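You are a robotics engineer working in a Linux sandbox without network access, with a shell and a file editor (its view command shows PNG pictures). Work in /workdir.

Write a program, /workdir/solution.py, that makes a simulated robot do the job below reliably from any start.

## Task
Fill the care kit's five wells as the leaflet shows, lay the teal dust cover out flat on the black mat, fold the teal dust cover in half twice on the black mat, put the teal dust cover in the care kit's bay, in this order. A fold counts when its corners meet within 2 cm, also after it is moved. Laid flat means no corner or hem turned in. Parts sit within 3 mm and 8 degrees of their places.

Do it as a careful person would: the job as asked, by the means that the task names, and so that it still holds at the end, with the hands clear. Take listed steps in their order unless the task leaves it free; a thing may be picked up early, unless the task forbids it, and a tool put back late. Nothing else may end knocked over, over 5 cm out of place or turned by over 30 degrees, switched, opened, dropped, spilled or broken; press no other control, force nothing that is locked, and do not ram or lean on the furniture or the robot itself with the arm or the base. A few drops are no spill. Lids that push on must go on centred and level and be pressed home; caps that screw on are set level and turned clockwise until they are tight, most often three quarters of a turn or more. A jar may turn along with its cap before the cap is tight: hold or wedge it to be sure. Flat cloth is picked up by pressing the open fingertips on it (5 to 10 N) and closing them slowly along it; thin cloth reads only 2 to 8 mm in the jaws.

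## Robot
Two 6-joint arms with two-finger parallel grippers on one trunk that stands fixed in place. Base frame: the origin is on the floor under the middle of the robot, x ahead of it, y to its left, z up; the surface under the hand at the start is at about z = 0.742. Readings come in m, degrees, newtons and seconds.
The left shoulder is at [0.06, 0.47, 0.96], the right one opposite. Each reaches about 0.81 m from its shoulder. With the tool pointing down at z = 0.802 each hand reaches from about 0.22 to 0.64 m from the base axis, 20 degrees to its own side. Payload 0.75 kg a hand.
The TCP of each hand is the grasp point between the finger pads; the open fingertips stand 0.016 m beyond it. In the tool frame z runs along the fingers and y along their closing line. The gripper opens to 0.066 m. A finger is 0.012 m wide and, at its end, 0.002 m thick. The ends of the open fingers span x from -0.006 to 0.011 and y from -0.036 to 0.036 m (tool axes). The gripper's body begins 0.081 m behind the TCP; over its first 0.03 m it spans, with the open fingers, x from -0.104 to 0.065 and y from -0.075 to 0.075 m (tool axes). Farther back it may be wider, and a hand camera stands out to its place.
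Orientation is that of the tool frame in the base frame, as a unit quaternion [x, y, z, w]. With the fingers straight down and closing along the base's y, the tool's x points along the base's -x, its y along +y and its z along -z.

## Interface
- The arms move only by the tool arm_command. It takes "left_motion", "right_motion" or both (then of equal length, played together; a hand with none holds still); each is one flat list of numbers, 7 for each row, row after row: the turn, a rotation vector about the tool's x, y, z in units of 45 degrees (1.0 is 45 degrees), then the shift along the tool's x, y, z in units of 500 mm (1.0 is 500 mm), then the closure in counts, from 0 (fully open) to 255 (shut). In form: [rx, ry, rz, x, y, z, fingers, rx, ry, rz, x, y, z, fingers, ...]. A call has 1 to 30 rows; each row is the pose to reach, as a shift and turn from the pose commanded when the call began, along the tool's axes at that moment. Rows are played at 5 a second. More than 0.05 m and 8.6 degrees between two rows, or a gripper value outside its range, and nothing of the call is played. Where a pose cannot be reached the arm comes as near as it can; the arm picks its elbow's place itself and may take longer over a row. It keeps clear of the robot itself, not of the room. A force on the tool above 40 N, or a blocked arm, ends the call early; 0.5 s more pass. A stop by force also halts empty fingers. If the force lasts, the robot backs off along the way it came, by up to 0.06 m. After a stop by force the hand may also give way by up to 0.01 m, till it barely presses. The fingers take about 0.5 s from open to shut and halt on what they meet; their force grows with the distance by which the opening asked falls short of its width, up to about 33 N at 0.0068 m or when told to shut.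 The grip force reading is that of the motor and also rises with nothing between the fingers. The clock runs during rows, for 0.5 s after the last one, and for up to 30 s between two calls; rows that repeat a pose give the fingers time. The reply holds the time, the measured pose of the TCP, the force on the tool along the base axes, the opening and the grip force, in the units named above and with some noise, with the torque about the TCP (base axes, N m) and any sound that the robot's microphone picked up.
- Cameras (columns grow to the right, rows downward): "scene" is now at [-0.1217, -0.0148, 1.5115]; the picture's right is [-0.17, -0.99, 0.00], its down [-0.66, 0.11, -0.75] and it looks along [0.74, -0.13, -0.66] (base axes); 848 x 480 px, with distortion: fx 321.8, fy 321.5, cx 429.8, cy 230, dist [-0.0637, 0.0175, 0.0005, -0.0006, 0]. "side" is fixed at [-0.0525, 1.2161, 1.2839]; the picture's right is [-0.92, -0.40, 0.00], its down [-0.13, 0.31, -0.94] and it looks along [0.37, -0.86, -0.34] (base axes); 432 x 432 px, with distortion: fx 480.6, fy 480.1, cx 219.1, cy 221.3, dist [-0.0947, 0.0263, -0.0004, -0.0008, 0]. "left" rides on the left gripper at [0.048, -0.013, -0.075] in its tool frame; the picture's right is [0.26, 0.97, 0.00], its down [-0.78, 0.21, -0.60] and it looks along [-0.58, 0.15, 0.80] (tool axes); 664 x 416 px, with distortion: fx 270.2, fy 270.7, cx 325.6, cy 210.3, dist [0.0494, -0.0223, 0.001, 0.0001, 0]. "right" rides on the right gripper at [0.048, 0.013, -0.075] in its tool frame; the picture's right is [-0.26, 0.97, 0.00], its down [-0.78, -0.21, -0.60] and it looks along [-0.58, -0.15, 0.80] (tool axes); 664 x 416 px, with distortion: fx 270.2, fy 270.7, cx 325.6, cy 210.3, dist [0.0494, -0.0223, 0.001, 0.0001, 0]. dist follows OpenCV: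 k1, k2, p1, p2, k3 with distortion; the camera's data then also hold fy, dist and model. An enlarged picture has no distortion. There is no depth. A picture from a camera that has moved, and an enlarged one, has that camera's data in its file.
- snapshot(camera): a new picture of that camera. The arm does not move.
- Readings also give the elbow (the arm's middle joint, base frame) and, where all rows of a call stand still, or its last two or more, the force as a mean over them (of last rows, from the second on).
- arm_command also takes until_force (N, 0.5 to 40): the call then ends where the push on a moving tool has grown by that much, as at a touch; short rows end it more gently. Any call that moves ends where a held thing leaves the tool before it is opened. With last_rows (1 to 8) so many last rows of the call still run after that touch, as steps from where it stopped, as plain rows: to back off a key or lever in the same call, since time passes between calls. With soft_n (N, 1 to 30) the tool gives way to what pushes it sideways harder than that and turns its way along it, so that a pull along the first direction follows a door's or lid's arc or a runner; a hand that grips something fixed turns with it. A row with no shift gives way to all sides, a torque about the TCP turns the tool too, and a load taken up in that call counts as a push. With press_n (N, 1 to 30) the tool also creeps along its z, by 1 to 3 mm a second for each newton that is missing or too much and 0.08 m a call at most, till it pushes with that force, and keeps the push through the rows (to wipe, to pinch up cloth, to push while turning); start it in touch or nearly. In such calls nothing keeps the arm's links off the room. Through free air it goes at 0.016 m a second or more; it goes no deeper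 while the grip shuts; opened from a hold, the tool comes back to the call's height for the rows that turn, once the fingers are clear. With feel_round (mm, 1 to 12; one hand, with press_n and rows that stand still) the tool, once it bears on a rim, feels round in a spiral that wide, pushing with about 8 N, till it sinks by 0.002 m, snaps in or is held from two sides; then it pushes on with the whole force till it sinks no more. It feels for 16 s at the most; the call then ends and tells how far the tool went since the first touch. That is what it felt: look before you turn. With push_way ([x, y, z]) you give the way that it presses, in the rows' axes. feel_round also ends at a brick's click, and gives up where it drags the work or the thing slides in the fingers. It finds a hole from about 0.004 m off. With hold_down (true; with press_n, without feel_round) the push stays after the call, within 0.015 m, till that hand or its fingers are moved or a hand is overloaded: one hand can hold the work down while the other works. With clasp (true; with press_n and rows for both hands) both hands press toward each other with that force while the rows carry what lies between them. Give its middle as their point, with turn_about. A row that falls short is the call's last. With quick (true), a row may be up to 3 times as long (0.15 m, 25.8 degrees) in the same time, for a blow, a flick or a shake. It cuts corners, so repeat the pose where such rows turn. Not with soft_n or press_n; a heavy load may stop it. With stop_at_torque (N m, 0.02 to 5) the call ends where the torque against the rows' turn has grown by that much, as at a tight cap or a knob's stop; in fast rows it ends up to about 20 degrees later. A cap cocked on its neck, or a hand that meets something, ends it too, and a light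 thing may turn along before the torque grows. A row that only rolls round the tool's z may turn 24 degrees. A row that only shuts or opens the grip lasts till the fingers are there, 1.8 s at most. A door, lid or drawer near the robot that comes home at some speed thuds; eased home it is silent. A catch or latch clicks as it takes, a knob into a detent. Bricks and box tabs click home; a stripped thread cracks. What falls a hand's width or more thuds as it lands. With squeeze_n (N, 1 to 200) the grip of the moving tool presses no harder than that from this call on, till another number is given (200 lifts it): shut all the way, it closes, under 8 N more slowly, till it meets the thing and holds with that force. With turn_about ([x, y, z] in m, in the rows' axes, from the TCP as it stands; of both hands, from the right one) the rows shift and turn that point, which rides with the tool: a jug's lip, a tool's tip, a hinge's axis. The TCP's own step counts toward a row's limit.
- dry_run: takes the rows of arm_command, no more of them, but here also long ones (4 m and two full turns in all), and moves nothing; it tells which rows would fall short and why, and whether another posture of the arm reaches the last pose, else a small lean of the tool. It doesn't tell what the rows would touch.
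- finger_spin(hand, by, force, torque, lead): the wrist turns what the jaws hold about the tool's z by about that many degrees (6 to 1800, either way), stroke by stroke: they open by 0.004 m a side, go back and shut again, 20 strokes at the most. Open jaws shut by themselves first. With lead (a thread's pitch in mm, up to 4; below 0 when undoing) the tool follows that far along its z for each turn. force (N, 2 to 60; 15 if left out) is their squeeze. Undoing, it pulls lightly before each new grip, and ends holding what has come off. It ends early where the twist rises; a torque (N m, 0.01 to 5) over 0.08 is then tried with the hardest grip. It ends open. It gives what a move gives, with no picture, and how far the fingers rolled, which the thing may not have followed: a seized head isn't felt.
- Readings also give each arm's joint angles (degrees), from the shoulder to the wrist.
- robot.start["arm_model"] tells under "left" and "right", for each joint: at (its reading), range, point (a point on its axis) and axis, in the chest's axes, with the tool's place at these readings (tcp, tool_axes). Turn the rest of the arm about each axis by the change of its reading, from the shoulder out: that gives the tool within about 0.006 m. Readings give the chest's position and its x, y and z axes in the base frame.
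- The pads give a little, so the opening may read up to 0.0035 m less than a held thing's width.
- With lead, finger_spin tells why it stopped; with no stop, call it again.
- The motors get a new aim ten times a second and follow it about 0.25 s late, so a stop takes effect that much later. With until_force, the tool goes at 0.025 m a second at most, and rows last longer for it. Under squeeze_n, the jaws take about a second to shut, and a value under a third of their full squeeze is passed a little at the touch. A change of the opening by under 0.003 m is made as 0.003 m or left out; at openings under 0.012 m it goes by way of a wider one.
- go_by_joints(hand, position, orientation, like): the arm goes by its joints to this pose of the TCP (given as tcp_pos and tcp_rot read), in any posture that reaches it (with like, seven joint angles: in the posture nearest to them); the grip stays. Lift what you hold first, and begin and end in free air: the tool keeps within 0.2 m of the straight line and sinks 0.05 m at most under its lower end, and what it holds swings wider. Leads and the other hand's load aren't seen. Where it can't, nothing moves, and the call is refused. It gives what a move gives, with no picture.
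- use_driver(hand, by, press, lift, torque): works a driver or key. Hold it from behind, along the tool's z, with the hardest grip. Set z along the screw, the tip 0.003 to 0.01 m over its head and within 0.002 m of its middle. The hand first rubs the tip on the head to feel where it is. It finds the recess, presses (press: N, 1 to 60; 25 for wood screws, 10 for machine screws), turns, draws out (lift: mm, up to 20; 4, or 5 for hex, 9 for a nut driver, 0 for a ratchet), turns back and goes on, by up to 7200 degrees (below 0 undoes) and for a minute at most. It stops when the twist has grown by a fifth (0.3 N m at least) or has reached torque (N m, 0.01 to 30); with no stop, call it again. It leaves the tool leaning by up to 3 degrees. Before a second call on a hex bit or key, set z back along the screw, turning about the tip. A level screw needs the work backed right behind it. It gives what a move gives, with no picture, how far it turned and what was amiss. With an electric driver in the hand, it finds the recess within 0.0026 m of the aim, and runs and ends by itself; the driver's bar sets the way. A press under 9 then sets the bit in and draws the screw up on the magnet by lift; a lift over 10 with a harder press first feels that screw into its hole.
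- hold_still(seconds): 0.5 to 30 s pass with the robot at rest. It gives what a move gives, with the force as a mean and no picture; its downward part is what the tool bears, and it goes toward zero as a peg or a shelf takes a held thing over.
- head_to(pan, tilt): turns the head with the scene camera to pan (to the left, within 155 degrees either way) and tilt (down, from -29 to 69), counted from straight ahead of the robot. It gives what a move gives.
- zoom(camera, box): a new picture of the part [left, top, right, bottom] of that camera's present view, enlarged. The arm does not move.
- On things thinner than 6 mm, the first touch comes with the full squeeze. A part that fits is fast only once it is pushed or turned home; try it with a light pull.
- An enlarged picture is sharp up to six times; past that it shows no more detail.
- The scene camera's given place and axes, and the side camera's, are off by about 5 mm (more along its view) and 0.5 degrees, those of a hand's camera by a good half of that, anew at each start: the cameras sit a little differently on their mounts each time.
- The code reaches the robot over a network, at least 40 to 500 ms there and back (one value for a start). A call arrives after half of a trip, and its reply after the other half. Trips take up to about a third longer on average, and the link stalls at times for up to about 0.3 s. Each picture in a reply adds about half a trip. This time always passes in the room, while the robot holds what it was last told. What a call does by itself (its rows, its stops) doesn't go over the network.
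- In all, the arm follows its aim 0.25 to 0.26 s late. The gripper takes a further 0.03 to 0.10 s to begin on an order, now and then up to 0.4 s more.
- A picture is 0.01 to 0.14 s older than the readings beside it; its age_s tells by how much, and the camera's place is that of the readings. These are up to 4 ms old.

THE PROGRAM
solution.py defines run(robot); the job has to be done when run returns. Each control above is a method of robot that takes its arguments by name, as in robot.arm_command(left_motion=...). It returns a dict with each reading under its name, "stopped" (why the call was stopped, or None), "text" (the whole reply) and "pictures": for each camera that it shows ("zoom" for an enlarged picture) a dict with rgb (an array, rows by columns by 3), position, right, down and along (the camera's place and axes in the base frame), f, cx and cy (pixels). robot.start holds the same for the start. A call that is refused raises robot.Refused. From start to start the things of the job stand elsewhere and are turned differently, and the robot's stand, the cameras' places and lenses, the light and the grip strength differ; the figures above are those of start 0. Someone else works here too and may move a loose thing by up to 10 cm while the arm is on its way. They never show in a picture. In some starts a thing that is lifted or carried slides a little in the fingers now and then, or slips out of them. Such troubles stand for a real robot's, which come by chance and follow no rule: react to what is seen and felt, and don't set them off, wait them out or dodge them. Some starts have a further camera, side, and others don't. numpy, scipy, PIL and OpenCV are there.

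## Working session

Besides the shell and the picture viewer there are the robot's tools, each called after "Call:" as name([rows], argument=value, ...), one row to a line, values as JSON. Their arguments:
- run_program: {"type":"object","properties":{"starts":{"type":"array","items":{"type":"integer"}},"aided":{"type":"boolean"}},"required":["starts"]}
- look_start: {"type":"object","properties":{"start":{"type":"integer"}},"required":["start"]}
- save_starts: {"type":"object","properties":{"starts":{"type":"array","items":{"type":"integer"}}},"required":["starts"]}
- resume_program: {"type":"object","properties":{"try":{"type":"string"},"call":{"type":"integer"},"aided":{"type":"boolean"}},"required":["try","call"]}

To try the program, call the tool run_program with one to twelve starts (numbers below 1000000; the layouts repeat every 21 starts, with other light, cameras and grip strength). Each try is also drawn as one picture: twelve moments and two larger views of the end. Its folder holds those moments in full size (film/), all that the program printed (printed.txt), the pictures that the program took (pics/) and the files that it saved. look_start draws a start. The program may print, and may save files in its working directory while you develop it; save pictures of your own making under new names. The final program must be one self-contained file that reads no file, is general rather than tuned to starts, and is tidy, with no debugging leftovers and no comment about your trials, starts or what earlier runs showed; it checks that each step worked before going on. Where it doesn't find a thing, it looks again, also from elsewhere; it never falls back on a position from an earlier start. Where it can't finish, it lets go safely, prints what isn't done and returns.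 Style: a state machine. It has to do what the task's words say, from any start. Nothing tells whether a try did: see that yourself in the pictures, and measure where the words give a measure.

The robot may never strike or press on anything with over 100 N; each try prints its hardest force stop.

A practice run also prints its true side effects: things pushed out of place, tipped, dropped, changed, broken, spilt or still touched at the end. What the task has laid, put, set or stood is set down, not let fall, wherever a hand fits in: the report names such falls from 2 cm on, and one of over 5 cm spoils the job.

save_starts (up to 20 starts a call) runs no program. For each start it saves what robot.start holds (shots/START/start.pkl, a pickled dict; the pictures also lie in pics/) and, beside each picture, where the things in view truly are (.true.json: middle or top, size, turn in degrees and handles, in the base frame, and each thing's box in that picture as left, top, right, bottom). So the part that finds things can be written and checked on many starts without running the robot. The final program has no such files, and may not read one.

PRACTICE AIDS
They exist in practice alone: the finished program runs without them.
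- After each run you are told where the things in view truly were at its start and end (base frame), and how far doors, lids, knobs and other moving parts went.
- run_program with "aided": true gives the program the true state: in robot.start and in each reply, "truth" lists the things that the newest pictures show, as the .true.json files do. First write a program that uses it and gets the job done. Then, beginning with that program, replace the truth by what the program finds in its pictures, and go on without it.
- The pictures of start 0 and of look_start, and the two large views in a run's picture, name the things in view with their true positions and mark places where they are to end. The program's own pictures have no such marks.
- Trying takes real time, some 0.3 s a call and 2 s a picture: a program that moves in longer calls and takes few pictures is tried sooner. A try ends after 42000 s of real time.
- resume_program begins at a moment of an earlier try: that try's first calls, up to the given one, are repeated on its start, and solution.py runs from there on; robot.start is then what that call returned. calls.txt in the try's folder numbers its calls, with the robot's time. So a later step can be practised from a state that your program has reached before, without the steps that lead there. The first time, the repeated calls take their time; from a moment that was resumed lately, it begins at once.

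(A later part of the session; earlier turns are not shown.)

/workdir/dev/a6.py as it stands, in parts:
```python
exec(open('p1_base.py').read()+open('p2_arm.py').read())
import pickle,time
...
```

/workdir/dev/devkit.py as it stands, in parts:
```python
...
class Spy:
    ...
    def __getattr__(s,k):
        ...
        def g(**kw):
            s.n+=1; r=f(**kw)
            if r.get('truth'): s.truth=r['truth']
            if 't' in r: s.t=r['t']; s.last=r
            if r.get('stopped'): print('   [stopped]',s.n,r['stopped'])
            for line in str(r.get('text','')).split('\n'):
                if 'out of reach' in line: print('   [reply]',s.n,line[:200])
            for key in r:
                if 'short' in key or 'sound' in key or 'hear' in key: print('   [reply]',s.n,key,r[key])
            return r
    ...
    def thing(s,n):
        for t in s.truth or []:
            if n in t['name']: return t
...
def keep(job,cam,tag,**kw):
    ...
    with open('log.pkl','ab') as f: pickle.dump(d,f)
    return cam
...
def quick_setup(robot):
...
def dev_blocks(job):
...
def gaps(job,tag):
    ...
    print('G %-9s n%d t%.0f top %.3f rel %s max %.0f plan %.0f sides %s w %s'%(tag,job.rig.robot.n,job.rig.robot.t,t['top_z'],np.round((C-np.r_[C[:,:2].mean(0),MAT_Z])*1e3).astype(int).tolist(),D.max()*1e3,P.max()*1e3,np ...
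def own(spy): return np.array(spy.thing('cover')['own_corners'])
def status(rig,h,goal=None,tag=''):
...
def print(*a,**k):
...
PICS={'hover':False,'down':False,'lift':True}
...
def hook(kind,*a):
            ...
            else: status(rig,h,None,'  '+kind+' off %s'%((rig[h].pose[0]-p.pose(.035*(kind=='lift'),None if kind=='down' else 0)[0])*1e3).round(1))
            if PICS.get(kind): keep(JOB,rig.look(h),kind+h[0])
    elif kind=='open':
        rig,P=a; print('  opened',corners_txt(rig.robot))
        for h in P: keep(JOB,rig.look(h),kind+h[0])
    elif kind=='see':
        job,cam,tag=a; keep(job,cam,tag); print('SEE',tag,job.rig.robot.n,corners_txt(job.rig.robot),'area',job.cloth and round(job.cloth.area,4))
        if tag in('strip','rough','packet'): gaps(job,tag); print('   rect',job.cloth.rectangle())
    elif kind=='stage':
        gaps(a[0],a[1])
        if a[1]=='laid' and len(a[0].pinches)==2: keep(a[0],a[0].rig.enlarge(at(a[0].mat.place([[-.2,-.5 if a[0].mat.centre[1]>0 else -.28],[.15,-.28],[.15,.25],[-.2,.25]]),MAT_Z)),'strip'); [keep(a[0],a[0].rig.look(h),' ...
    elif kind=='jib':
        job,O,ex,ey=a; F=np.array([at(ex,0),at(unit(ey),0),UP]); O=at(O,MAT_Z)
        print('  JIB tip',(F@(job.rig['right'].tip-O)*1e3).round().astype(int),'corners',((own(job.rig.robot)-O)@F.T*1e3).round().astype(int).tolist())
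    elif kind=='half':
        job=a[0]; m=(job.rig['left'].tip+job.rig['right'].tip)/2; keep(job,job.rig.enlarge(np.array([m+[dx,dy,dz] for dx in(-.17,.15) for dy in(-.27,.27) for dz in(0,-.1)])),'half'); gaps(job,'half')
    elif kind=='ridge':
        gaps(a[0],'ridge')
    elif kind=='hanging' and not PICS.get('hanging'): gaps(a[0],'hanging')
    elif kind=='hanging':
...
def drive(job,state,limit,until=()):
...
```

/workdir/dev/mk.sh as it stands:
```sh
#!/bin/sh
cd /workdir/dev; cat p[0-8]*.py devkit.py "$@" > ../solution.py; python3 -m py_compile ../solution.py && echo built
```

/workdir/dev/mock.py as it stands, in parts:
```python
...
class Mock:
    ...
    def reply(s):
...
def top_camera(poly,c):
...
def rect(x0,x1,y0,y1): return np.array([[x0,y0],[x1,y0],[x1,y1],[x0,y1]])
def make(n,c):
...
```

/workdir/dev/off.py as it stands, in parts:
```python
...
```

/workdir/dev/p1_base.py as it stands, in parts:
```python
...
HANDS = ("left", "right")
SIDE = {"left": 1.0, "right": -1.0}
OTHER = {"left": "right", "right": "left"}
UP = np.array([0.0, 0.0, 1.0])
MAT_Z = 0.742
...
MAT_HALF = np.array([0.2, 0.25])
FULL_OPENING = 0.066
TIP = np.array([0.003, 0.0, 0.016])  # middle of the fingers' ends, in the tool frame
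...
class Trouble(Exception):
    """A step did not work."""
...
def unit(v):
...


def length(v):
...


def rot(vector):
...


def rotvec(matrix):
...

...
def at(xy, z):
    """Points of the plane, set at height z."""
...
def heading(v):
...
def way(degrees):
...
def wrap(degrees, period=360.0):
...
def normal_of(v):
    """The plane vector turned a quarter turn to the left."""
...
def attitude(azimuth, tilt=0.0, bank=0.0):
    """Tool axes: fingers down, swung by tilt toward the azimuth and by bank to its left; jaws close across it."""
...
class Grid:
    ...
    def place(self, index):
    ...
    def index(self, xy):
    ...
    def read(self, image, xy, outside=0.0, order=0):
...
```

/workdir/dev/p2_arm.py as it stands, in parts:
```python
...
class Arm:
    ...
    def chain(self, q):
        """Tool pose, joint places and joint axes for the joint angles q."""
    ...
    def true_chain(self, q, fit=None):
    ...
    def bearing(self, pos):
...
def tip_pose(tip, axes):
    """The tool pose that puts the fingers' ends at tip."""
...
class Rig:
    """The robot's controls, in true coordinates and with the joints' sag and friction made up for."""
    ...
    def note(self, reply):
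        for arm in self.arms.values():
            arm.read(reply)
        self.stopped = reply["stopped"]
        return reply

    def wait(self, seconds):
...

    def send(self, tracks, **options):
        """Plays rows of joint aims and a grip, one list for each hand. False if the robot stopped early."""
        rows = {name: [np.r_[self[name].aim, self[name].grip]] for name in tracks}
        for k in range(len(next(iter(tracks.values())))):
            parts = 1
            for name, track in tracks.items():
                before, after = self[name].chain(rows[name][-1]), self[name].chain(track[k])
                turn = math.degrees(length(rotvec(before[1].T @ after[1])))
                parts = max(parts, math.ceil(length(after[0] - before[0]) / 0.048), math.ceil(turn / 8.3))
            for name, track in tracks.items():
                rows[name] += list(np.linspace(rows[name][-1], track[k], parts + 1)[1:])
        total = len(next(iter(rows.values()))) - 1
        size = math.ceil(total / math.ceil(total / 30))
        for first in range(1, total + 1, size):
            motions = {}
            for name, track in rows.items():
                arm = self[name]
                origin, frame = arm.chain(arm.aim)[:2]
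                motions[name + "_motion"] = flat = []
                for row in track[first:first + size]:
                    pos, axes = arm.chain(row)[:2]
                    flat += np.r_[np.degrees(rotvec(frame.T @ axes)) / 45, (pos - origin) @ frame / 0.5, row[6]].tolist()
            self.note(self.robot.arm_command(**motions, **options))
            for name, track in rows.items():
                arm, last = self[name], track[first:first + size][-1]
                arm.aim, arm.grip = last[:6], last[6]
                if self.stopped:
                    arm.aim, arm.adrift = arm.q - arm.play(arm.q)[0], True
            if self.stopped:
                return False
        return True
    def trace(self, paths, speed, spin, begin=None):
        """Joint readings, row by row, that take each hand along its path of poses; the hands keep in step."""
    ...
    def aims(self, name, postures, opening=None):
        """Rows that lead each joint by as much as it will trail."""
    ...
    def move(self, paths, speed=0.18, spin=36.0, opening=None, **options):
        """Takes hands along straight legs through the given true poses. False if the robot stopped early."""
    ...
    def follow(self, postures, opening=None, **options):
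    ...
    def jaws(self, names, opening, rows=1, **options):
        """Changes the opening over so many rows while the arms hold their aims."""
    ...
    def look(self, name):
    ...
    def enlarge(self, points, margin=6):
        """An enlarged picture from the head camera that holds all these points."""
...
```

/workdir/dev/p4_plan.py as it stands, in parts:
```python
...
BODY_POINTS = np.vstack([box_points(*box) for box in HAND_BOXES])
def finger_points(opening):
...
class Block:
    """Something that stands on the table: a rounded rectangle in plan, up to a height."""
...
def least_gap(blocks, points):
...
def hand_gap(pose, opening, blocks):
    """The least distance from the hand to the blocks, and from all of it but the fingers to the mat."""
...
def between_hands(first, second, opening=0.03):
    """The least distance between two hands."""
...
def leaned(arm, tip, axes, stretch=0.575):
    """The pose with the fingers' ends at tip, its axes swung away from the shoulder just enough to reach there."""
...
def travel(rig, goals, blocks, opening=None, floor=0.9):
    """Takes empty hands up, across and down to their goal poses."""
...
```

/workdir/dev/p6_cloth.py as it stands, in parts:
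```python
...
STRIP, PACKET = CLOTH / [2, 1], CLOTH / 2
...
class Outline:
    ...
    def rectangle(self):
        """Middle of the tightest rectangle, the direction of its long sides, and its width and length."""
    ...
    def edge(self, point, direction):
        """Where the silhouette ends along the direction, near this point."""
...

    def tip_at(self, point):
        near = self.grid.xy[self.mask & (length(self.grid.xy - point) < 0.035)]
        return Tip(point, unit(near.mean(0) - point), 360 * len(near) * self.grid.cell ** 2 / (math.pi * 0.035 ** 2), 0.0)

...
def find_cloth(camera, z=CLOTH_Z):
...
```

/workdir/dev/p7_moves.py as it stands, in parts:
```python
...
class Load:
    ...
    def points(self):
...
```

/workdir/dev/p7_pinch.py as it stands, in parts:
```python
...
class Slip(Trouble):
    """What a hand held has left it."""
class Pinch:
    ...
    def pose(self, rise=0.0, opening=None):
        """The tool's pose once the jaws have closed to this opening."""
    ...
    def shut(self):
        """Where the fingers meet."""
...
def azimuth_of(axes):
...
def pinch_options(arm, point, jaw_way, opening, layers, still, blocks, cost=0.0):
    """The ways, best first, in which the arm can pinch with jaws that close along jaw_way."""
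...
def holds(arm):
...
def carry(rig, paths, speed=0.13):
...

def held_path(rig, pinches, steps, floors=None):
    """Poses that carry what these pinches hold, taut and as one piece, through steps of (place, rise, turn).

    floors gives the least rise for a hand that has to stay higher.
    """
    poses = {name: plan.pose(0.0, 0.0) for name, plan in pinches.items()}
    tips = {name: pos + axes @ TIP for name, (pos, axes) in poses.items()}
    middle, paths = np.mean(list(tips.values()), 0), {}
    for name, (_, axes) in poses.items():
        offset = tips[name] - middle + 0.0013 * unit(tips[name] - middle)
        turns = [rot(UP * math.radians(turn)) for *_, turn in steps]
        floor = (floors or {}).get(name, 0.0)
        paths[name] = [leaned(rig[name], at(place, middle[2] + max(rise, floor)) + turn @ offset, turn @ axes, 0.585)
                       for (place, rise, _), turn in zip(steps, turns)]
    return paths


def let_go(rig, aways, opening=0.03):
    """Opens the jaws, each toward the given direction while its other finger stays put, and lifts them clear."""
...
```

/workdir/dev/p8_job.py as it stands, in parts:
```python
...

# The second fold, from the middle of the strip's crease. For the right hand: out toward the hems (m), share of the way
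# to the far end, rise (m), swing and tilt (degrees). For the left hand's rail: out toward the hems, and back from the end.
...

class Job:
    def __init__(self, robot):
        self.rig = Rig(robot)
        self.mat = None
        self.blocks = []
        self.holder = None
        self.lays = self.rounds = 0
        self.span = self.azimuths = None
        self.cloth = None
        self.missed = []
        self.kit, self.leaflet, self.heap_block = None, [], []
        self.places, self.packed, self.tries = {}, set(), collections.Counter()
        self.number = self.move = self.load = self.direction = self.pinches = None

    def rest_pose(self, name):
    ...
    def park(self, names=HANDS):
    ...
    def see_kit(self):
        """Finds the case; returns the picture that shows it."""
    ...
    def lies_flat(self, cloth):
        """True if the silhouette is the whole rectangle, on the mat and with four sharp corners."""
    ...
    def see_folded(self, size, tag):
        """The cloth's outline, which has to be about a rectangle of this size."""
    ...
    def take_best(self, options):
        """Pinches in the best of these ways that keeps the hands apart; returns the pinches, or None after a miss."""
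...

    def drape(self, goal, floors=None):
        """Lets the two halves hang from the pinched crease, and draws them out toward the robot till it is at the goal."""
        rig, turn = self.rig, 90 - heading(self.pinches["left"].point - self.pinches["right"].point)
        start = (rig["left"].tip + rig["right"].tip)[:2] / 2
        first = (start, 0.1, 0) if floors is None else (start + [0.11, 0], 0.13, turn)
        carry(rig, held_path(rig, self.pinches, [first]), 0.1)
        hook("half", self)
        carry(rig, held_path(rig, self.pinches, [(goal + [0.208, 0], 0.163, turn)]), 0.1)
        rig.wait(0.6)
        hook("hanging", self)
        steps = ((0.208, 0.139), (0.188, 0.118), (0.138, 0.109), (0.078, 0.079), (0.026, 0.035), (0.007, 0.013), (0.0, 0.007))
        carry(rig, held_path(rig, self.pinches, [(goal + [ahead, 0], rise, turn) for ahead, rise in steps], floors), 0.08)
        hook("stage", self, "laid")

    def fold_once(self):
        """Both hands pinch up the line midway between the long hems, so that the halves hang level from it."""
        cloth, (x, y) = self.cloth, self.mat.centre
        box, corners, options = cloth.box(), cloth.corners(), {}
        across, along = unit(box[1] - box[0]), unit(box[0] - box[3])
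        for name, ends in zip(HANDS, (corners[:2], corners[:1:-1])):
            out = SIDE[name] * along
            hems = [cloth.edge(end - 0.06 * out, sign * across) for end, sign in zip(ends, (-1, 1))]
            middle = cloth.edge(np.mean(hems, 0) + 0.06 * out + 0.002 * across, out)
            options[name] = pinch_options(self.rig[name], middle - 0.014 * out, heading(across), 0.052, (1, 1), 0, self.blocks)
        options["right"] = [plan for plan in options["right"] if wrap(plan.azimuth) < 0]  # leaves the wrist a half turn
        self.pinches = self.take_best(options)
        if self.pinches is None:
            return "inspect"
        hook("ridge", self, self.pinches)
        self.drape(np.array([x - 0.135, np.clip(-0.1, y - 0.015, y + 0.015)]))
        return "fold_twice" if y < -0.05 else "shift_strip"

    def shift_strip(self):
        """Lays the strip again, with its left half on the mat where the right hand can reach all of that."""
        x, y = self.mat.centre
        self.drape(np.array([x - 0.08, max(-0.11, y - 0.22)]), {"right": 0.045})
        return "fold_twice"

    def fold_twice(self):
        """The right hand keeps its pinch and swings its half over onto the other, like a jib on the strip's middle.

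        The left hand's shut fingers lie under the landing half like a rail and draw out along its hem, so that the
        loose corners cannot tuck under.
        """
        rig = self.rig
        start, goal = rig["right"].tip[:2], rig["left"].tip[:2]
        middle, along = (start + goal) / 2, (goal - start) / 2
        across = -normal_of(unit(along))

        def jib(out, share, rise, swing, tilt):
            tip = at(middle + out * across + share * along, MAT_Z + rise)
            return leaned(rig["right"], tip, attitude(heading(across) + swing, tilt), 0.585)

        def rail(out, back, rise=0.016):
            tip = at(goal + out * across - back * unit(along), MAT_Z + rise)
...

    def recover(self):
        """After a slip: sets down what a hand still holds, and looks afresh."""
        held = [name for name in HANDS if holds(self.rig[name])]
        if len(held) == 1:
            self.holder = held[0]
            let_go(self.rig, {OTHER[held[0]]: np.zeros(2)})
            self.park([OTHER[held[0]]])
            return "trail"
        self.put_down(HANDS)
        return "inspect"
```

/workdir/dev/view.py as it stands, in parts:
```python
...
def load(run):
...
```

```bash
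cd /workdir/dev; cp p8_job.py old_p8_jib.txt; python3 - <<'E'
import re
a=open('p2_arm.py').read()
a=a.replace('''        self.stopped = reply["stopped"]
''','''        self.stopped = reply["stopped"] or ("out of reach" if "out of reach" in reply.get("text", "") else None)
''')
a=a.replace('''            motions = {}
            for name, track in rows.items():
                arm = self[name]
                origin, frame = arm.chain(arm.aim)[:2]
                motions[name + "_motion"] = flat = []
                for row in track[first:first + size]:
                    pos, axes = arm.chain(row)[:2]
                    flat += np.r_[np.degrees(rotvec(frame.T @ axes)) / 45, (pos - origin) @ frame / 0.5, row[6]].tolist()
            self.note(''','''            motions = {name + "_motion": self.motion(name, track[first:first + size]) for name, track in rows.items()}
            self.note(''')
a=a.replace('''    def send(self, tracks, **options):''','''    def motion(self, name, rows):
        """Rows of joint aims and a grip, in the form that the robot takes."""
        origin, frame = self[name].chain(self[name].aim)[:2]
        poses = [self[name].chain(row)[:2] for row in rows]
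        return np.ravel([np.r_[np.degrees(rotvec(frame.T @ axes)) / 45, (pos - origin) @ frame / 0.5, row[6]]
                         for (pos, axes), row in zip(poses, rows)]).tolist()

    def allows(self, name, postures):
        """True unless the robot would hold the arm back on this track, for the sake of its own body."""
        rows = self.aims(name, postures)
        rows = rows[::-math.ceil(len(rows) / 30)][::-1]
        return "fall short" not in self.robot.dry_run(**{name + "_motion": self.motion(name, rows)})["text"]

    def send(self, tracks, **options):''')
open('p2_arm.py','w').write(a)

c=open('p6_cloth.py').read()
c=c.replace('''    def tip_at(self, point):''','''    def outer_corner(self, near, along, out):
        """Where the outermost of the stacked hems meet, near this point; along and out are their outward ways."""
        end = self.edge(near - 0.04 * out, along) @ along
        flank = self.points[(abs(self.points @ along - end + 0.012) < 0.02) & (abs((self.points - near) @ out) < 0.06)]
        if not len(flank):
            raise Trouble("the dust cover does not lie as it should")
        return along * end + out * (flank @ out).max()

    def tip_at(self, point):''')
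open('p6_cloth.py','w').write(c)

p=open('p7_pinch.py').read()
p=p.replace('''def held_path(rig, pinches, steps, floors=None):
    """Poses that carry what these pinches hold, taut and as one piece, through steps of (place, rise, turn).

    floors gives the least rise for a hand that has to stay higher.
    """
''','''def held_path(rig, pinches, steps):
    """Poses that carry what these pinches hold, taut and as one piece, through steps of (place, rise, turn)."""
''').replace('''        floor = (floors or {}).get(name, 0.0)
''','').replace('middle[2] + max(rise, floor)','middle[2] + rise')
p+='''

def flat_axes(side, direction, dip, roll=0.0):
    """Tool axes for a flat grip from the left or the right: one finger above the other, pointing down by dip."""
    return attitude(side * direction, 90 - dip) @ rot([0, 0, -side * math.radians(90 + roll)])


def flat_pose(tip, axes, opening):
    """The pose that puts the end of the lower finger at tip."""
    return tip_pose(tip + axes[:, 1] * np.sign(axes[2, 1]) * opening / 2, axes)
'''
open('p7_pinch.py','w').write(p)

j=open('p8_job.py').read()
j=j[:j.index('# The second fold, from')]+'''STRIP_TURN = 12.0  # the strip lies so far off the x axis that only its near corners overhang the table
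OVERHANG = 0.027
# Laying the strip: how far the crease has still to go, and its height.
DRAPE = ((0.2, 0.16), (0.19, 0.143), (0.16, 0.127), (0.115, 0.105), (0.065, 0.072), (0.024, 0.034), (0.007, 0.013), (0.0, 0.007))
# Turning the strip's near half over: way along the strip, height, and share of the half turn.
RAISING = ((0.01, 0.035, 0.03), (0.02, 0.11, 0.2), (0.012, 0.232, 0.36))
LANDING = ((-0.174, 0.17, 0.55), (-0.124, 0.125, 0.68), (-0.074, 0.078, 0.81), (-0.039, 0.042, 0.92), (-0.018, 0.019, 1.0),
           (0.0, 0.009, 1.0))


'''+j[j.index('class Job:'):]
j=j.replace('''        self.number = self.move = self.load = self.direction = self.pinches = None
''','''        self.number = self.move = self.load = self.direction = None
        self.turner = self.along = self.out = self.tail = None
''')
j=j[:j.index('    def drape(self')]+'''    def fold_once(self):
        """Both hands pinch up the line midway between the long hems, and lay the hanging halves down as one strip.

        The strip runs away from the robot, with its hems toward the hand that is to turn its near corners over.
        """
        rig, cloth = self.rig, self.cloth
        self.turner = "left" if self.mat.centre[1] > 0 else "right"
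        side, box, corners, options = SIDE[self.turner], cloth.box(), cloth.corners(), {}
        across, along = unit(box[1] - box[0]), unit(box[0] - box[3])
        for name, ends in zip(HANDS, (corners[:2], corners[:1:-1])):
            out = SIDE[name] * along
            hems = [cloth.edge(end - 0.06 * out, sign * across) for end, sign in zip(ends, (-1, 1))]
            bias = -0.004 if name == self.turner else 0.0  # the half that comes to lie on top gains in width
            middle = cloth.edge(np.mean(hems, 0) + 0.06 * out + bias * across, out)
            plans = pinch_options(rig[name], middle - 0.014 * out, heading(across), 0.052, (1, 1), 0, self.blocks)
            options[name] = [plan for plan in plans if wrap(plan.azimuth) * side > 0]
        pinches = self.take_best(options)
        if pinches is None:
            return "inspect"
        hook("stage", self, "ridge")
        crease = pinches[self.turner].point - pinches[OTHER[self.turner]].point
        self.along = way(side * STRIP_TURN)
        self.out = side * normal_of(self.along)
        start, turn = (rig["left"].tip + rig["right"].tip)[:2] / 2, side * STRIP_TURN - heading(crease)
        goal = [self.mat.centre[0] - TABLE_EDGE - OVERHANG, 0.15 * side] - 0.143 * self.out + (0.016 + length(crease) / 2) * self.along
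        carry(rig, held_path(rig, pinches, [(start, 0.1, 0)]), 0.1)
        hook("half", self)
        for plan in pinches.values():
            plan.tilt = 0
        carry(rig, held_path(rig, pinches, [(start, 0.18, 0), ((start + goal) / 2 + 0.09 * self.out, 0.18, turn / 2),
                                            (goal + 0.2 * self.out, 0.175, turn)]), 0.11)
        rig.wait(0.6)
        hook("stage", self, "hanging")
        carry(rig, held_path(rig, pinches, [(goal + left * self.out, rise, turn) for left, rise in DRAPE]), 0.08)
        hook("stage", self, "strip")
        let_go(rig, {self.turner: -self.out}, 0.04)
        return "take_corner"

    def see_corner(self, near, along, tag):
        """The strip's outer corner near this point, at the end that faces this way."""
        view = [near + ahead * along + aside * self.out for ahead in (-0.12, 0.06) for aside in (-0.19, 0.06)]
        camera = self.rig.enlarge(at(view, MAT_Z))
        cloth = find_cloth(camera, MAT_Z + 0.003)
        if cloth is None:
            raise Trouble("the dust cover is not in sight")
        corner = cloth.outer_corner(near, along, self.out)
        hook("corner", self, camera, tag, near, corner)
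        return corner

    def take_corner(self):
        """One hand keeps its pinch on the crease; the other slips a finger under the two overhanging corners and grips them."""
        rig, name, side, opening = self.rig, self.turner, SIDE[self.turner], 0.05
        holder, aside = rig[OTHER[name]], np.array([0.0, 0.055 * side])
        corner = self.see_corner(holder.tip[:2] - 0.016 * self.along + 0.145 * self.out, -self.along, "near")
        grip = corner + 0.026 * self.along - 0.032 * self.out
        under = np.array([self.mat.centre[0] - TABLE_EDGE - 0.021, grip[1]])
        carry(rig, {holder.name: [tip_pose(holder.tip, rot(at(self.along, 0.0) * side * math.radians(16)) @ holder.pose[1])]})
        travel(rig, {name: flat_pose(at(under + aside, MAT_Z + 0.03), flat_axes(side, -110, 53), opening)}, self.blocks, opening)
        hook("eye", self, name, "eye")
        for direction in range(-105, -130, -4):
            axes, low = flat_axes(side, direction, 53), MAT_Z - 0.018 - 0.0003 * (direction + 105)
            way_in = rig.trace({name: [flat_pose(at(spot, z), axes, opening) for spot, z in (
                (under + aside, MAT_Z + 0.02), (under + aside, low), (under, low), ((under + grip) / 2, MAT_Z - 0.004),
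                (grip, MAT_Z + 0.002))]}, 0.05, 36)
            if rig.allows(name, way_in[name]):
                break
        hook("note", "direction", direction)
        if not rig.follow(way_in):
            raise Trouble(f"the hand was stopped at the table's edge: {rig.stopped}")
        hook("eye", self, name, "under")
        rig.move({name: [flat_pose(at(grip, MAT_Z + 0.004), axes, 0.0)]}, 0.03, opening=0.0)
        rig.jaws([name], 0.0)
        hook("eye", self, name, "shut")
        if not holds(rig[name]):
            raise Slip("the fingers missed the dust cover's corners")
        return "fold_twice"

    def fold_twice(self):
        """Both hands turn the strip's near half over like a page, and set its corners on the far ones."""
        rig, name, side, along, out = self.rig, self.turner, SIDE[self.turner], self.along, self.out
        turner, holder = rig[name], rig[OTHER[name]]
        start, azimuth, direction = holder.tip[:2], azimuth_of(holder.pose[1]), side * heading(turner.pose[1][:, 2])
        apart = (turner.tip[:2] - start) @ out

        def turn_page(steps, speed):
            paths = {holder.name: [], name: []}
            for spot, rise, share in steps:
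                lean = rot(at(along, 0.0) * side * math.radians(np.interp(share, [0, 0.5, 1], [16, 35, 12])))
                tip = at(spot, MAT_Z + rise + np.interp(share, [0.7, 1], [0, 0.013]))
                paths[holder.name].append(leaned(holder, tip, lean @ attitude(azimuth - side * min(108, 135 * share)), 0.585))
                axes = flat_axes(side, direction + (-62 - direction) * share, 53 - 8 * share, 180 * share)
                paths[name].append(leaned(turner, at(spot + (apart + 0.004 * share) * out, MAT_Z + rise), axes, 0.585))
            carry(rig, paths, speed)

        turn_page([(start + ahead * along - 0.09 * rise * out, rise, share) for ahead, rise, share in RAISING], 0.1)
        self.tail = self.see_corner(start + 0.3 * along + 0.145 * out, along, "tail")
        goal = self.tail - 0.018 * along - (0.017 + apart) * out
        turn_page([(goal + ahead * along, rise, share) for ahead, rise, share in LANDING], 0.085)
        hook("eye", self, name, "landed")
        tip, axes = turner.tip, turner.pose[1]
        back = -at(unit(axes[:2, 2]), 0.0)
        rig.move({name: [flat_pose(tip, axes, 0.016)]}, 0.02, opening=0.016)
        rig.move({name: [flat_pose(tip + 0.035 * back, axes, 0.016), flat_pose(tip + 0.05 * back + 0.05 * UP, axes, 0.016)]}, 0.05)
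        rig.move({name: [tip_pose(tip + 0.08 * back + 0.14 * UP, flat_axes(side, -70, 65, 110))]})
        self.park([name])
        return "trim"

    def trim(self):
        """The hand on the crease draws the upper half in, till its hems lie over the lower ones."""
        rig, holder = self.rig, self.rig[OTHER[self.turner]]
        for _ in range(4):
            excess = (self.see_corner(self.tail, self.along, "top") - self.tail) @ self.out
            if excess < 0.0035:
                break
            carry(rig, {holder.name: [leaned(holder, holder.tip - at(min(excess, 0.015) * self.out, 0.0), holder.pose[1], 0.588)]}, 0.03)
        let_go(rig, {holder.name: -self.out}, 0.04)
        return "stow"

    def stow(self):
        """The right hand takes the packet by its spine and trails it low over the case's rim, so that the corners stay stacked."""
        rig, cloth, opening = self.rig, self.see_folded(PACKET, "packet"), 0.035
        hook("stack", self, "mat")
        self.see_kit()
        middle, out, sides = cloth.rectangle()
        out = -out * np.sign(out[0])
        near = middle + out * (sides[1] / 2 - 0.04)
        near = np.mean([cloth.edge(near + side * sides[0] / 2, side) for side in (normal_of(out), -normal_of(out))], 0)
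        spot = cloth.edge(near + 0.03 * out, out)
        jaw_way = max(heading(out) % 360, rig["right"].bearing(spot) + 127)
        plans = pinch_options(rig["right"], spot - way(jaw_way) * (opening / 2 - 0.008), jaw_way, opening, (4, 0), -1, self.blocks)
        pinches = self.take_best({"right": (plan for plan in plans if wrap(plan.azimuth) < 0)})
        if pinches is None:
            return "stow"
        hook("stage", self, "scooped")
        spot, turn, (x, y) = pinches["right"].shut() + 0.04 * out, 270 - jaw_way, self.kit.bay - [0.025, 0]
        steps = [(spot, 0.03, 0)]
        for share in (0.25, 0.5, 0.75, 1.0):
            spot = spot + 0.035 * way(heading(out) + (270 - heading(out) % 360) * (1.1 * share + 0.2))
            steps.append((spot, 0.03 + 0.04 * share, turn * share))
        steps += [([x, y + aside], rise, turn) for aside, rise in
                  ((0.17, 0.07), (-0.03, 0.07), (-0.07, 0.048), (-0.088, 0.025), (-0.092, 0.008))]
        carry(rig, held_path(rig, pinches, steps), 0.09)
        hook("stage", self, "laid")
        let_go(rig, {"right": np.zeros(2)}, 0.025)
        self.park()
        hook("bay", self)
        hook("stack", self, "bay")
        return None

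'''+j[j.index('    def recover(self):'):]
open('p8_job.py','w').write(j)
b=open('p1_base.py').read()
if 'TABLE_EDGE' not in b: open('p1_base.py','w').write(b.replace('FULL_OPENING = 0.066','TABLE_EDGE = 0.23  # from the middle of the mat toward the robot\nFULL_OPENING = 0.066'))

d=open('devkit.py').read()
d=d.replace('''    elif kind=='stage':
        gaps(a[0],a[1])
        if a[1]=='laid' and len(a[0].pinches)==2: keep(a[0],a[0].rig.enlarge(at(a[0].mat.place([[-.2,-.5 if a[0].mat.centre[1]>0 else -.28],[.15,-.28],[.15,.25],[-.2,.25]]),MAT_Z)),'strip'); [keep(a[0],a[0].rig.look(h),'strip'+h[0]) for h in HANDS]
''','''    elif kind=='stage': gaps(a[0],a[1]); frame(a[0],a[1])
    elif kind=='note': print('  ',*a)
    elif kind=='eye':
        job,h,tag=a; keep(job,job.rig.look(h),tag); frame(job,tag,job.rig[h].tip)
    elif kind=='corner':
        job,cam,tag,near,c=a; keep(job,cam,tag); F=np.array([job.along,job.out]); print('  corner',tag,'-guess',((c-near)@F.T*1e3).round()); frame(job,tag,c)
    elif kind=='stack':
        job,tag=a; C=mine(job); c=C.mean(0); frame(job,tag,None,tag=='bay')
        if length(C-c).max()<.06:
            keep(job,job.rig.enlarge(at(c[:2]+[[-.08,-.1],[.06,.1],[-.08,.1],[.06,-.1]],MAT_Z)),'stack'+tag)
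            if tag=='bay':
                travel(job.rig,{'right':leaned(job.rig['right'],at(c[:2]+[.035,-.03],MAT_Z+.075),attitude(-45))},job.blocks,FULL_OPENING); keep(job,job.rig.look('right'),'close'); job.park()
''')
d=d.replace('''def own(spy):''','''def mine(job):
    """true corners in the program's frame"""
    C=own(job.rig.robot); c=job.mat.centre[1]; c=min((.12,.07,-.08,-.18),key=lambda v:abs(v-c)); return np.c_[job.mat.place(C[:,:2]-[.48,c]),C[:,2]]
def frame(job,tag,origin=None,bay=False):
    if job.rig.robot.thing('cover') is None or job.along is None or tag in('ridge','hanging'): return
    C=mine(job); F=np.array([job.along,job.out]) if not(bay or tag=='laid') else np.array([[0,1],[-SIDE[job.turner],0]])
    o=C[:,:2].mean(0) if origin is None else origin[:2]; R=np.c_[(C[:,:2]-o)@F.T,C[:,2]-MAT_Z]*1e3
    if tag=='strip':
        i=int(np.argmin(C[:,0])); job.order=[i,i^1,3-(i^1),3-i]
    R=R[getattr(job,'order',[0,1,2,3])]; print('F %-8s'%tag,R.round().astype(int).tolist(),'w',[round(job.rig[h].opening*1e3,1) for h in HANDS])
def own(spy):''')
d=d.replace("""if 'out of reach' in line: print""","""if 'out of reach' in line and k!='dry_run': print""")
open('devkit.py','w').write(d)
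E
cat > exp39.py <<'E'
def run(robot):
    global JOB
    spy,job,rig=quick_setup(robot); JOB=job; PICS.clear()
    if robot.start['t']==0:
        job.blocks=dev_blocks(job); drive(job,'inspect',spy.t+330,('smooth',))
        if not job.lies_flat(job.cloth): return
        state='smooth'
    else: rig.look('scene'); state=job.kw['state']
    drive(job,state,spy.t+220,('recover','inspect'))
E
cat > mock39.py <<'E'
from mock import *
G=off.__dict__
Rig.enlarge=lambda *a:None; Rig.look=lambda *a:None; Rig.allows=lambda s,n,p: heading(s[n].true_chain(p[-1])[1][:,2])*SIDE[n]<float(sys.argv[2])
Job.see_corner=lambda self,near,*a: near+(.006*self.out if a[1]=='top' else 0); Job.see_kit=lambda s:None
DECK=Block((0,0),.895,half=(.157,.8))
for c in eval(sys.argv[1]):
    m,job=make(0,c); print('=====',c); y=c-.015*np.sign(c)+.005
    job.cloth=find_cloth(top_camera(rect(.315,.615,y-.22,y+.22),c)); state='fold_once'
    def see(tag):
        t,e,n=job.tail,job.along,job.out; return find_cloth(top_camera(np.array([t,t-.22*e,t-.22*e-.15*n,t-.15*n]),c))
    job.see_cloth=see
    while state:
        try:
            k0=len(m.trace); s0=state; state=getattr(job,state)()
            T=m.trace[k0:] or [m.q]; P=[{h:m.A[h].chain(r[h])[:2] for h in HANDS} for r in T]
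            g=min(hand_gap(p[h],.03,job.blocks[1:]) for p in P for h in HANDS); B=[between_hands(*p.values(),0.) for p in P]; b=min(B)
            d=min((least_gap([DECK],p[h][0]+np.vstack([BODY_POINTS,finger_points(.02)])@p[h][1].T),h,i) for i,p in enumerate(P) for h in HANDS)
            print('  ',s0,'t%.0f gap %.0f between %.0f at %d/%d deck %.3f %s %d'%(m.t,g*1e3,b*1e3,np.argmin(B),len(B),*d),*['%s dq4 %.2f q5 %.2f q6 %.2f q4 %.2f lean %.0f'%(h,abs(np.diff([r[h][3] for r in T])).max(),min(abs(r[h][4]) for r in T),max(abs(r[h][5]) for r in T),max(abs(r[h][3]) for r in T),np.degrees(np.arccos(-max(p[h][1][2,2] for p in P)))) for h in HANDS])
        except Exception: traceback.print_exc(limit=-4); break
E
python3 mock39.py "(.12,-.08,-.18)" -100; python3 mock39.py "(.07,)" -116; ./mk.sh exp39.py
```

```text
===== 0.12
   fold_once t34 gap 6 between 100 at 0/105 deck 0.024 right 88 left dq4 0.01 q5 0.30 q6 1.93 q4 0.05 lean 48 right dq4 0.05 q5 0.84 q6 1.12 q4 0.11 lean 38
   take_corner t46 gap 26 between 5 at 32/41 deck 0.007 left 27 left dq4 0.15 q5 0.50 q6 1.10 q4 1.66 lean 48 right dq4 0.12 q5 0.70 q6 0.90 q4 0.28 lean 16
   fold_twice t66 gap -36 between 30 at 0/77 deck 0.026 left 5 left dq4 0.13 q5 0.49 q6 2.59 q4 1.71 lean 45 right dq4 0.63 q5 0.23 q6 2.30 q4 1.40 lean 58
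   trim t74 gap -37 between 100 at 0/14 deck 0.199 left 0 left dq4 0.00 q5 1.55 q6 0.00 q4 0.00 lean 0 right dq4 0.06 q5 0.23 q6 1.29 q4 1.61 lean 58
   stow t113 gap 45 between 100 at 0/151 deck 0.048 right 94 left dq4 0.00 q5 1.55 q6 0.00 q4 0.00 lean 0 right dq4 0.15 q5 0.34 q6 2.37 q4 1.03 lean 58
===== -0.08
   fold_once t34 gap 6 between 100 at 0/106 deck 0.024 left 89 left dq4 0.05 q5 0.84 q6 1.12 q4 0.12 lean 38 right dq4 0.01 q5 0.30 q6 2.03 q4 0.05 lean 48
   take_corner t46 gap 26 between 5 at 32/41 deck 0.007 right 27 left dq4 0.12 q5 0.70 q6 0.90 q4 0.28 lean 16 right dq4 0.15 q5 0.50 q6 1.10 q4 1.66 lean 48
   fold_twice t66 gap -36 between 30 at 0/78 deck 0.026 right 5 left dq4 0.63 q5 0.23 q6 2.30 q4 1.40 lean 58 right dq4 0.13 q5 0.49 q6 2.59 q4 1.71 lean 45
   trim t74 gap -37 between 100 at 0/14 deck 0.199 right 0 left dq4 0.06 q5 0.23 q6 1.29 q4 1.61 lean 58 right dq4 0.00 q5 1.55 q6 0.00 q4 0.00 lean 0
   stow t113 gap 66 between 100 at 0/146 deck 0.024 right 92 left dq4 0.15 q5 0.34 q6 1.63 q4 1.03 lean 58 right dq4 0.05 q5 0.53 q6 2.47 q4 0.30 lean 12
===== -0.18
   fold_once t34 gap 6 between 100 at 0/105 deck 0.024 left 88 left dq4 0.05 q5 0.84 q6 1.12 q4 0.14 lean 38 right dq4 0.01 q5 0.30 q6 1.81 q4 0.05 lean 48
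   take_corner t46 gap 26 between 5 at 32/41 deck 0.007 right 27 left dq4 0.12 q5 0.70 q6 0.90 q4 0.28 lean 16 right dq4 0.15 q5 0.50 q6 1.10 q4 1.66 lean 48
   fold_twice t66 gap -36 between 30 at 0/77 deck 0.026 right 5 left dq4 0.63 q5 0.23 q6 2.30 q4 1.40 lean 58 right dq4 0.13 q5 0.49 q6 2.59 q4 1.71 lean 45
   trim t74 gap -37 between 100 at 0/14 deck 0.199 right 0 left dq4 0.06 q5 0.23 q6 1.29 q4 1.61 lean 58 right dq4 0.00 q5 1.55 q6 0.00 q4 0.00 lean 0
   stow t113 gap 66 between 100 at 0/151 deck 0.024 right 92 left dq4 0.15 q5 0.34 q6 1.63 q4 1.03 lean 58 right dq4 0.05 q5 0.53 q6 2.47 q4 0.30 lean 12
===== 0.07
   fold_once t34 gap 6 between 100 at 0/106 deck 0.024 right 89 left dq4 0.01 q5 0.30 q6 2.03 q4 0.05 lean 48 right dq4 0.05 q5 0.84 q6 1.12 q4 0.12 lean 38
   take_corner t46 gap 26 between 0 at 30/40 deck 0.007 left 25 left dq4 0.13 q5 0.50 q6 0.98 q4 1.35 lean 48 right dq4 0.12 q5 0.70 q6 0.90 q4 0.28 lean 16
   fold_twice t66 gap -36 between 10 at 0/77 deck 0.043 left 6 left dq4 0.13 q5 0.49 q6 2.59 q4 1.71 lean 45 right dq4 0.64 q5 0.23 q6 2.30 q4 1.40 lean 58
   trim t74 gap -37 between 100 at 0/14 deck 0.199 left 0 left dq4 0.00 q5 1.55 q6 0.00 q4 0.00 lean 0 right dq4 0.06 q5 0.23 q6 1.29 q4 1.61 lean 58
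   stow t113 gap 45 between 100 at 0/151 deck 0.048 right 94 left dq4 0.00 q5 1.55 q6 0.00 q4 0.00 lean 0 right dq4 0.15 q5 0.34 q6 2.37 q4 1.03 lean 58
built
```

```bash
cd /workdir/dev; python3 - <<'E'
from off import *
for r in ('082_start1','082_start13','072_start11','082_start20'):
    for e in load(r):
        if e['tag']=='landedh':
            for h,(p,R,w) in e['poses'].items():
                P=p+BODY_POINTS@R.T; i=P[:,2].argmin()
                print(r,h,(p+R@TIP).round(3),'gap',round((P[i,2]-MAT_Z)*1e3),BODY_POINTS[i],'lean',np.degrees(np.arccos(-R[2,2])).round(),'xz,yz',R[2,:2].round(2),'head z',round(heading(R[:,2])))
E
python3 view.py 'landed$' 2 900 082_start13 072_start11
```

```text
082_start1 left [0.52  0.141 0.753] gap 26 [-0.104 -0.075 -0.081] lean 45.0 xz,yz [0.   0.71] head z -62
082_start1 right [0.532 0.04  0.762] gap 28 [-0.104 -0.075 -0.081] lean 34.0 xz,yz [0.52 0.22] head z 64
082_start13 left [0.526 0.154 0.753] gap 26 [-0.104 -0.075 -0.081] lean 45.0 xz,yz [0.   0.71] head z -62
082_start13 right [0.548 0.047 0.767] gap 10 [-0.104 -0.075 -0.081] lean 42.0 xz,yz [0.59 0.31] head z 61
072_start11 left [ 0.571 -0.056  0.764] gap -35 [-0.104  0.075 -0.081] lean 57.0 xz,yz [ 0.71 -0.45] head z -58
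072_start11 right [ 0.546 -0.16   0.754] gap 27 [-0.104  0.075 -0.081] lean 45.0 xz,yz [ 0.01 -0.71] head z 62
082_start20 left [ 0.548 -0.036  0.767] gap 21 [-0.104  0.075 -0.081] lean 38.0 xz,yz [ 0.56 -0.27] head z -61
082_start20 right [ 0.527 -0.147  0.752] gap 25 [-0.104  0.075 -0.081] lean 45.0 xz,yz [ 0.01 -0.71] head z 62
2
```

View /workdir/pics/a.png

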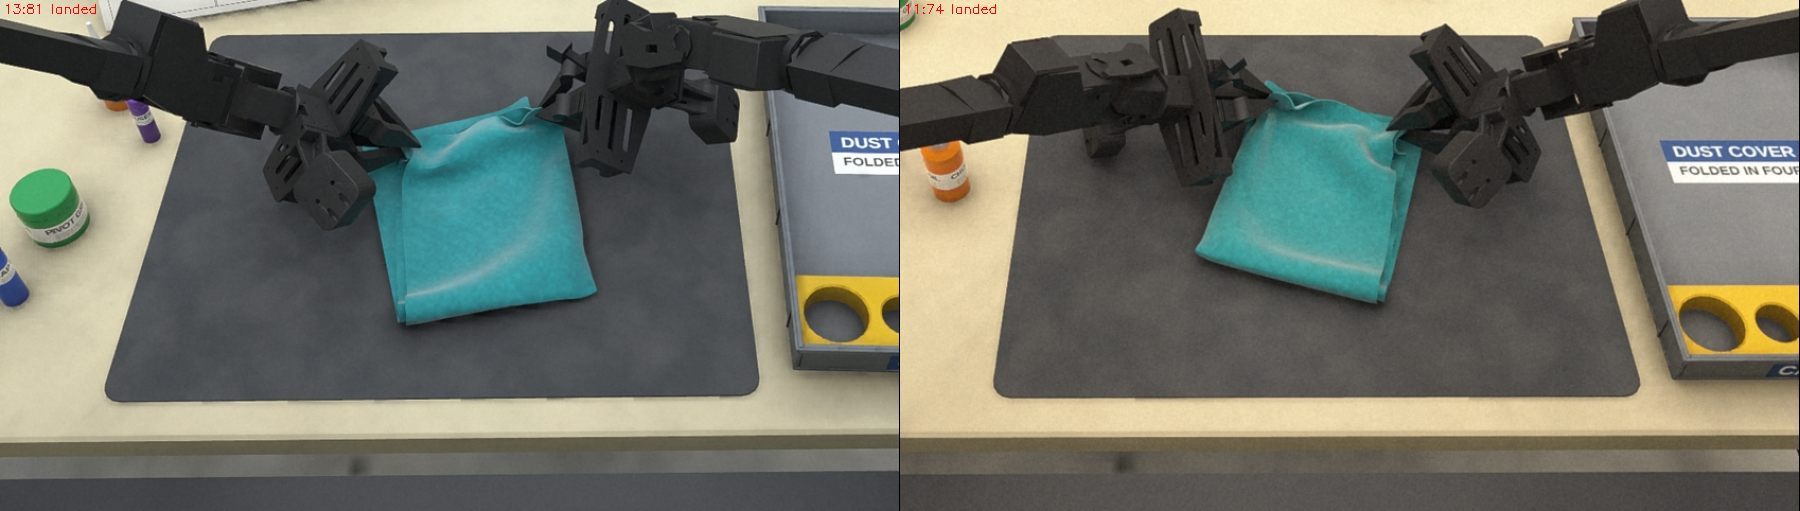

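```bash
cd /workdir/dev; sed -i 's/(0.012, 0.232, 0.36)/(0.012, 0.24, 0.36)/' p8_job.py; ./mk.sh exp39.py
```

```text
built
```

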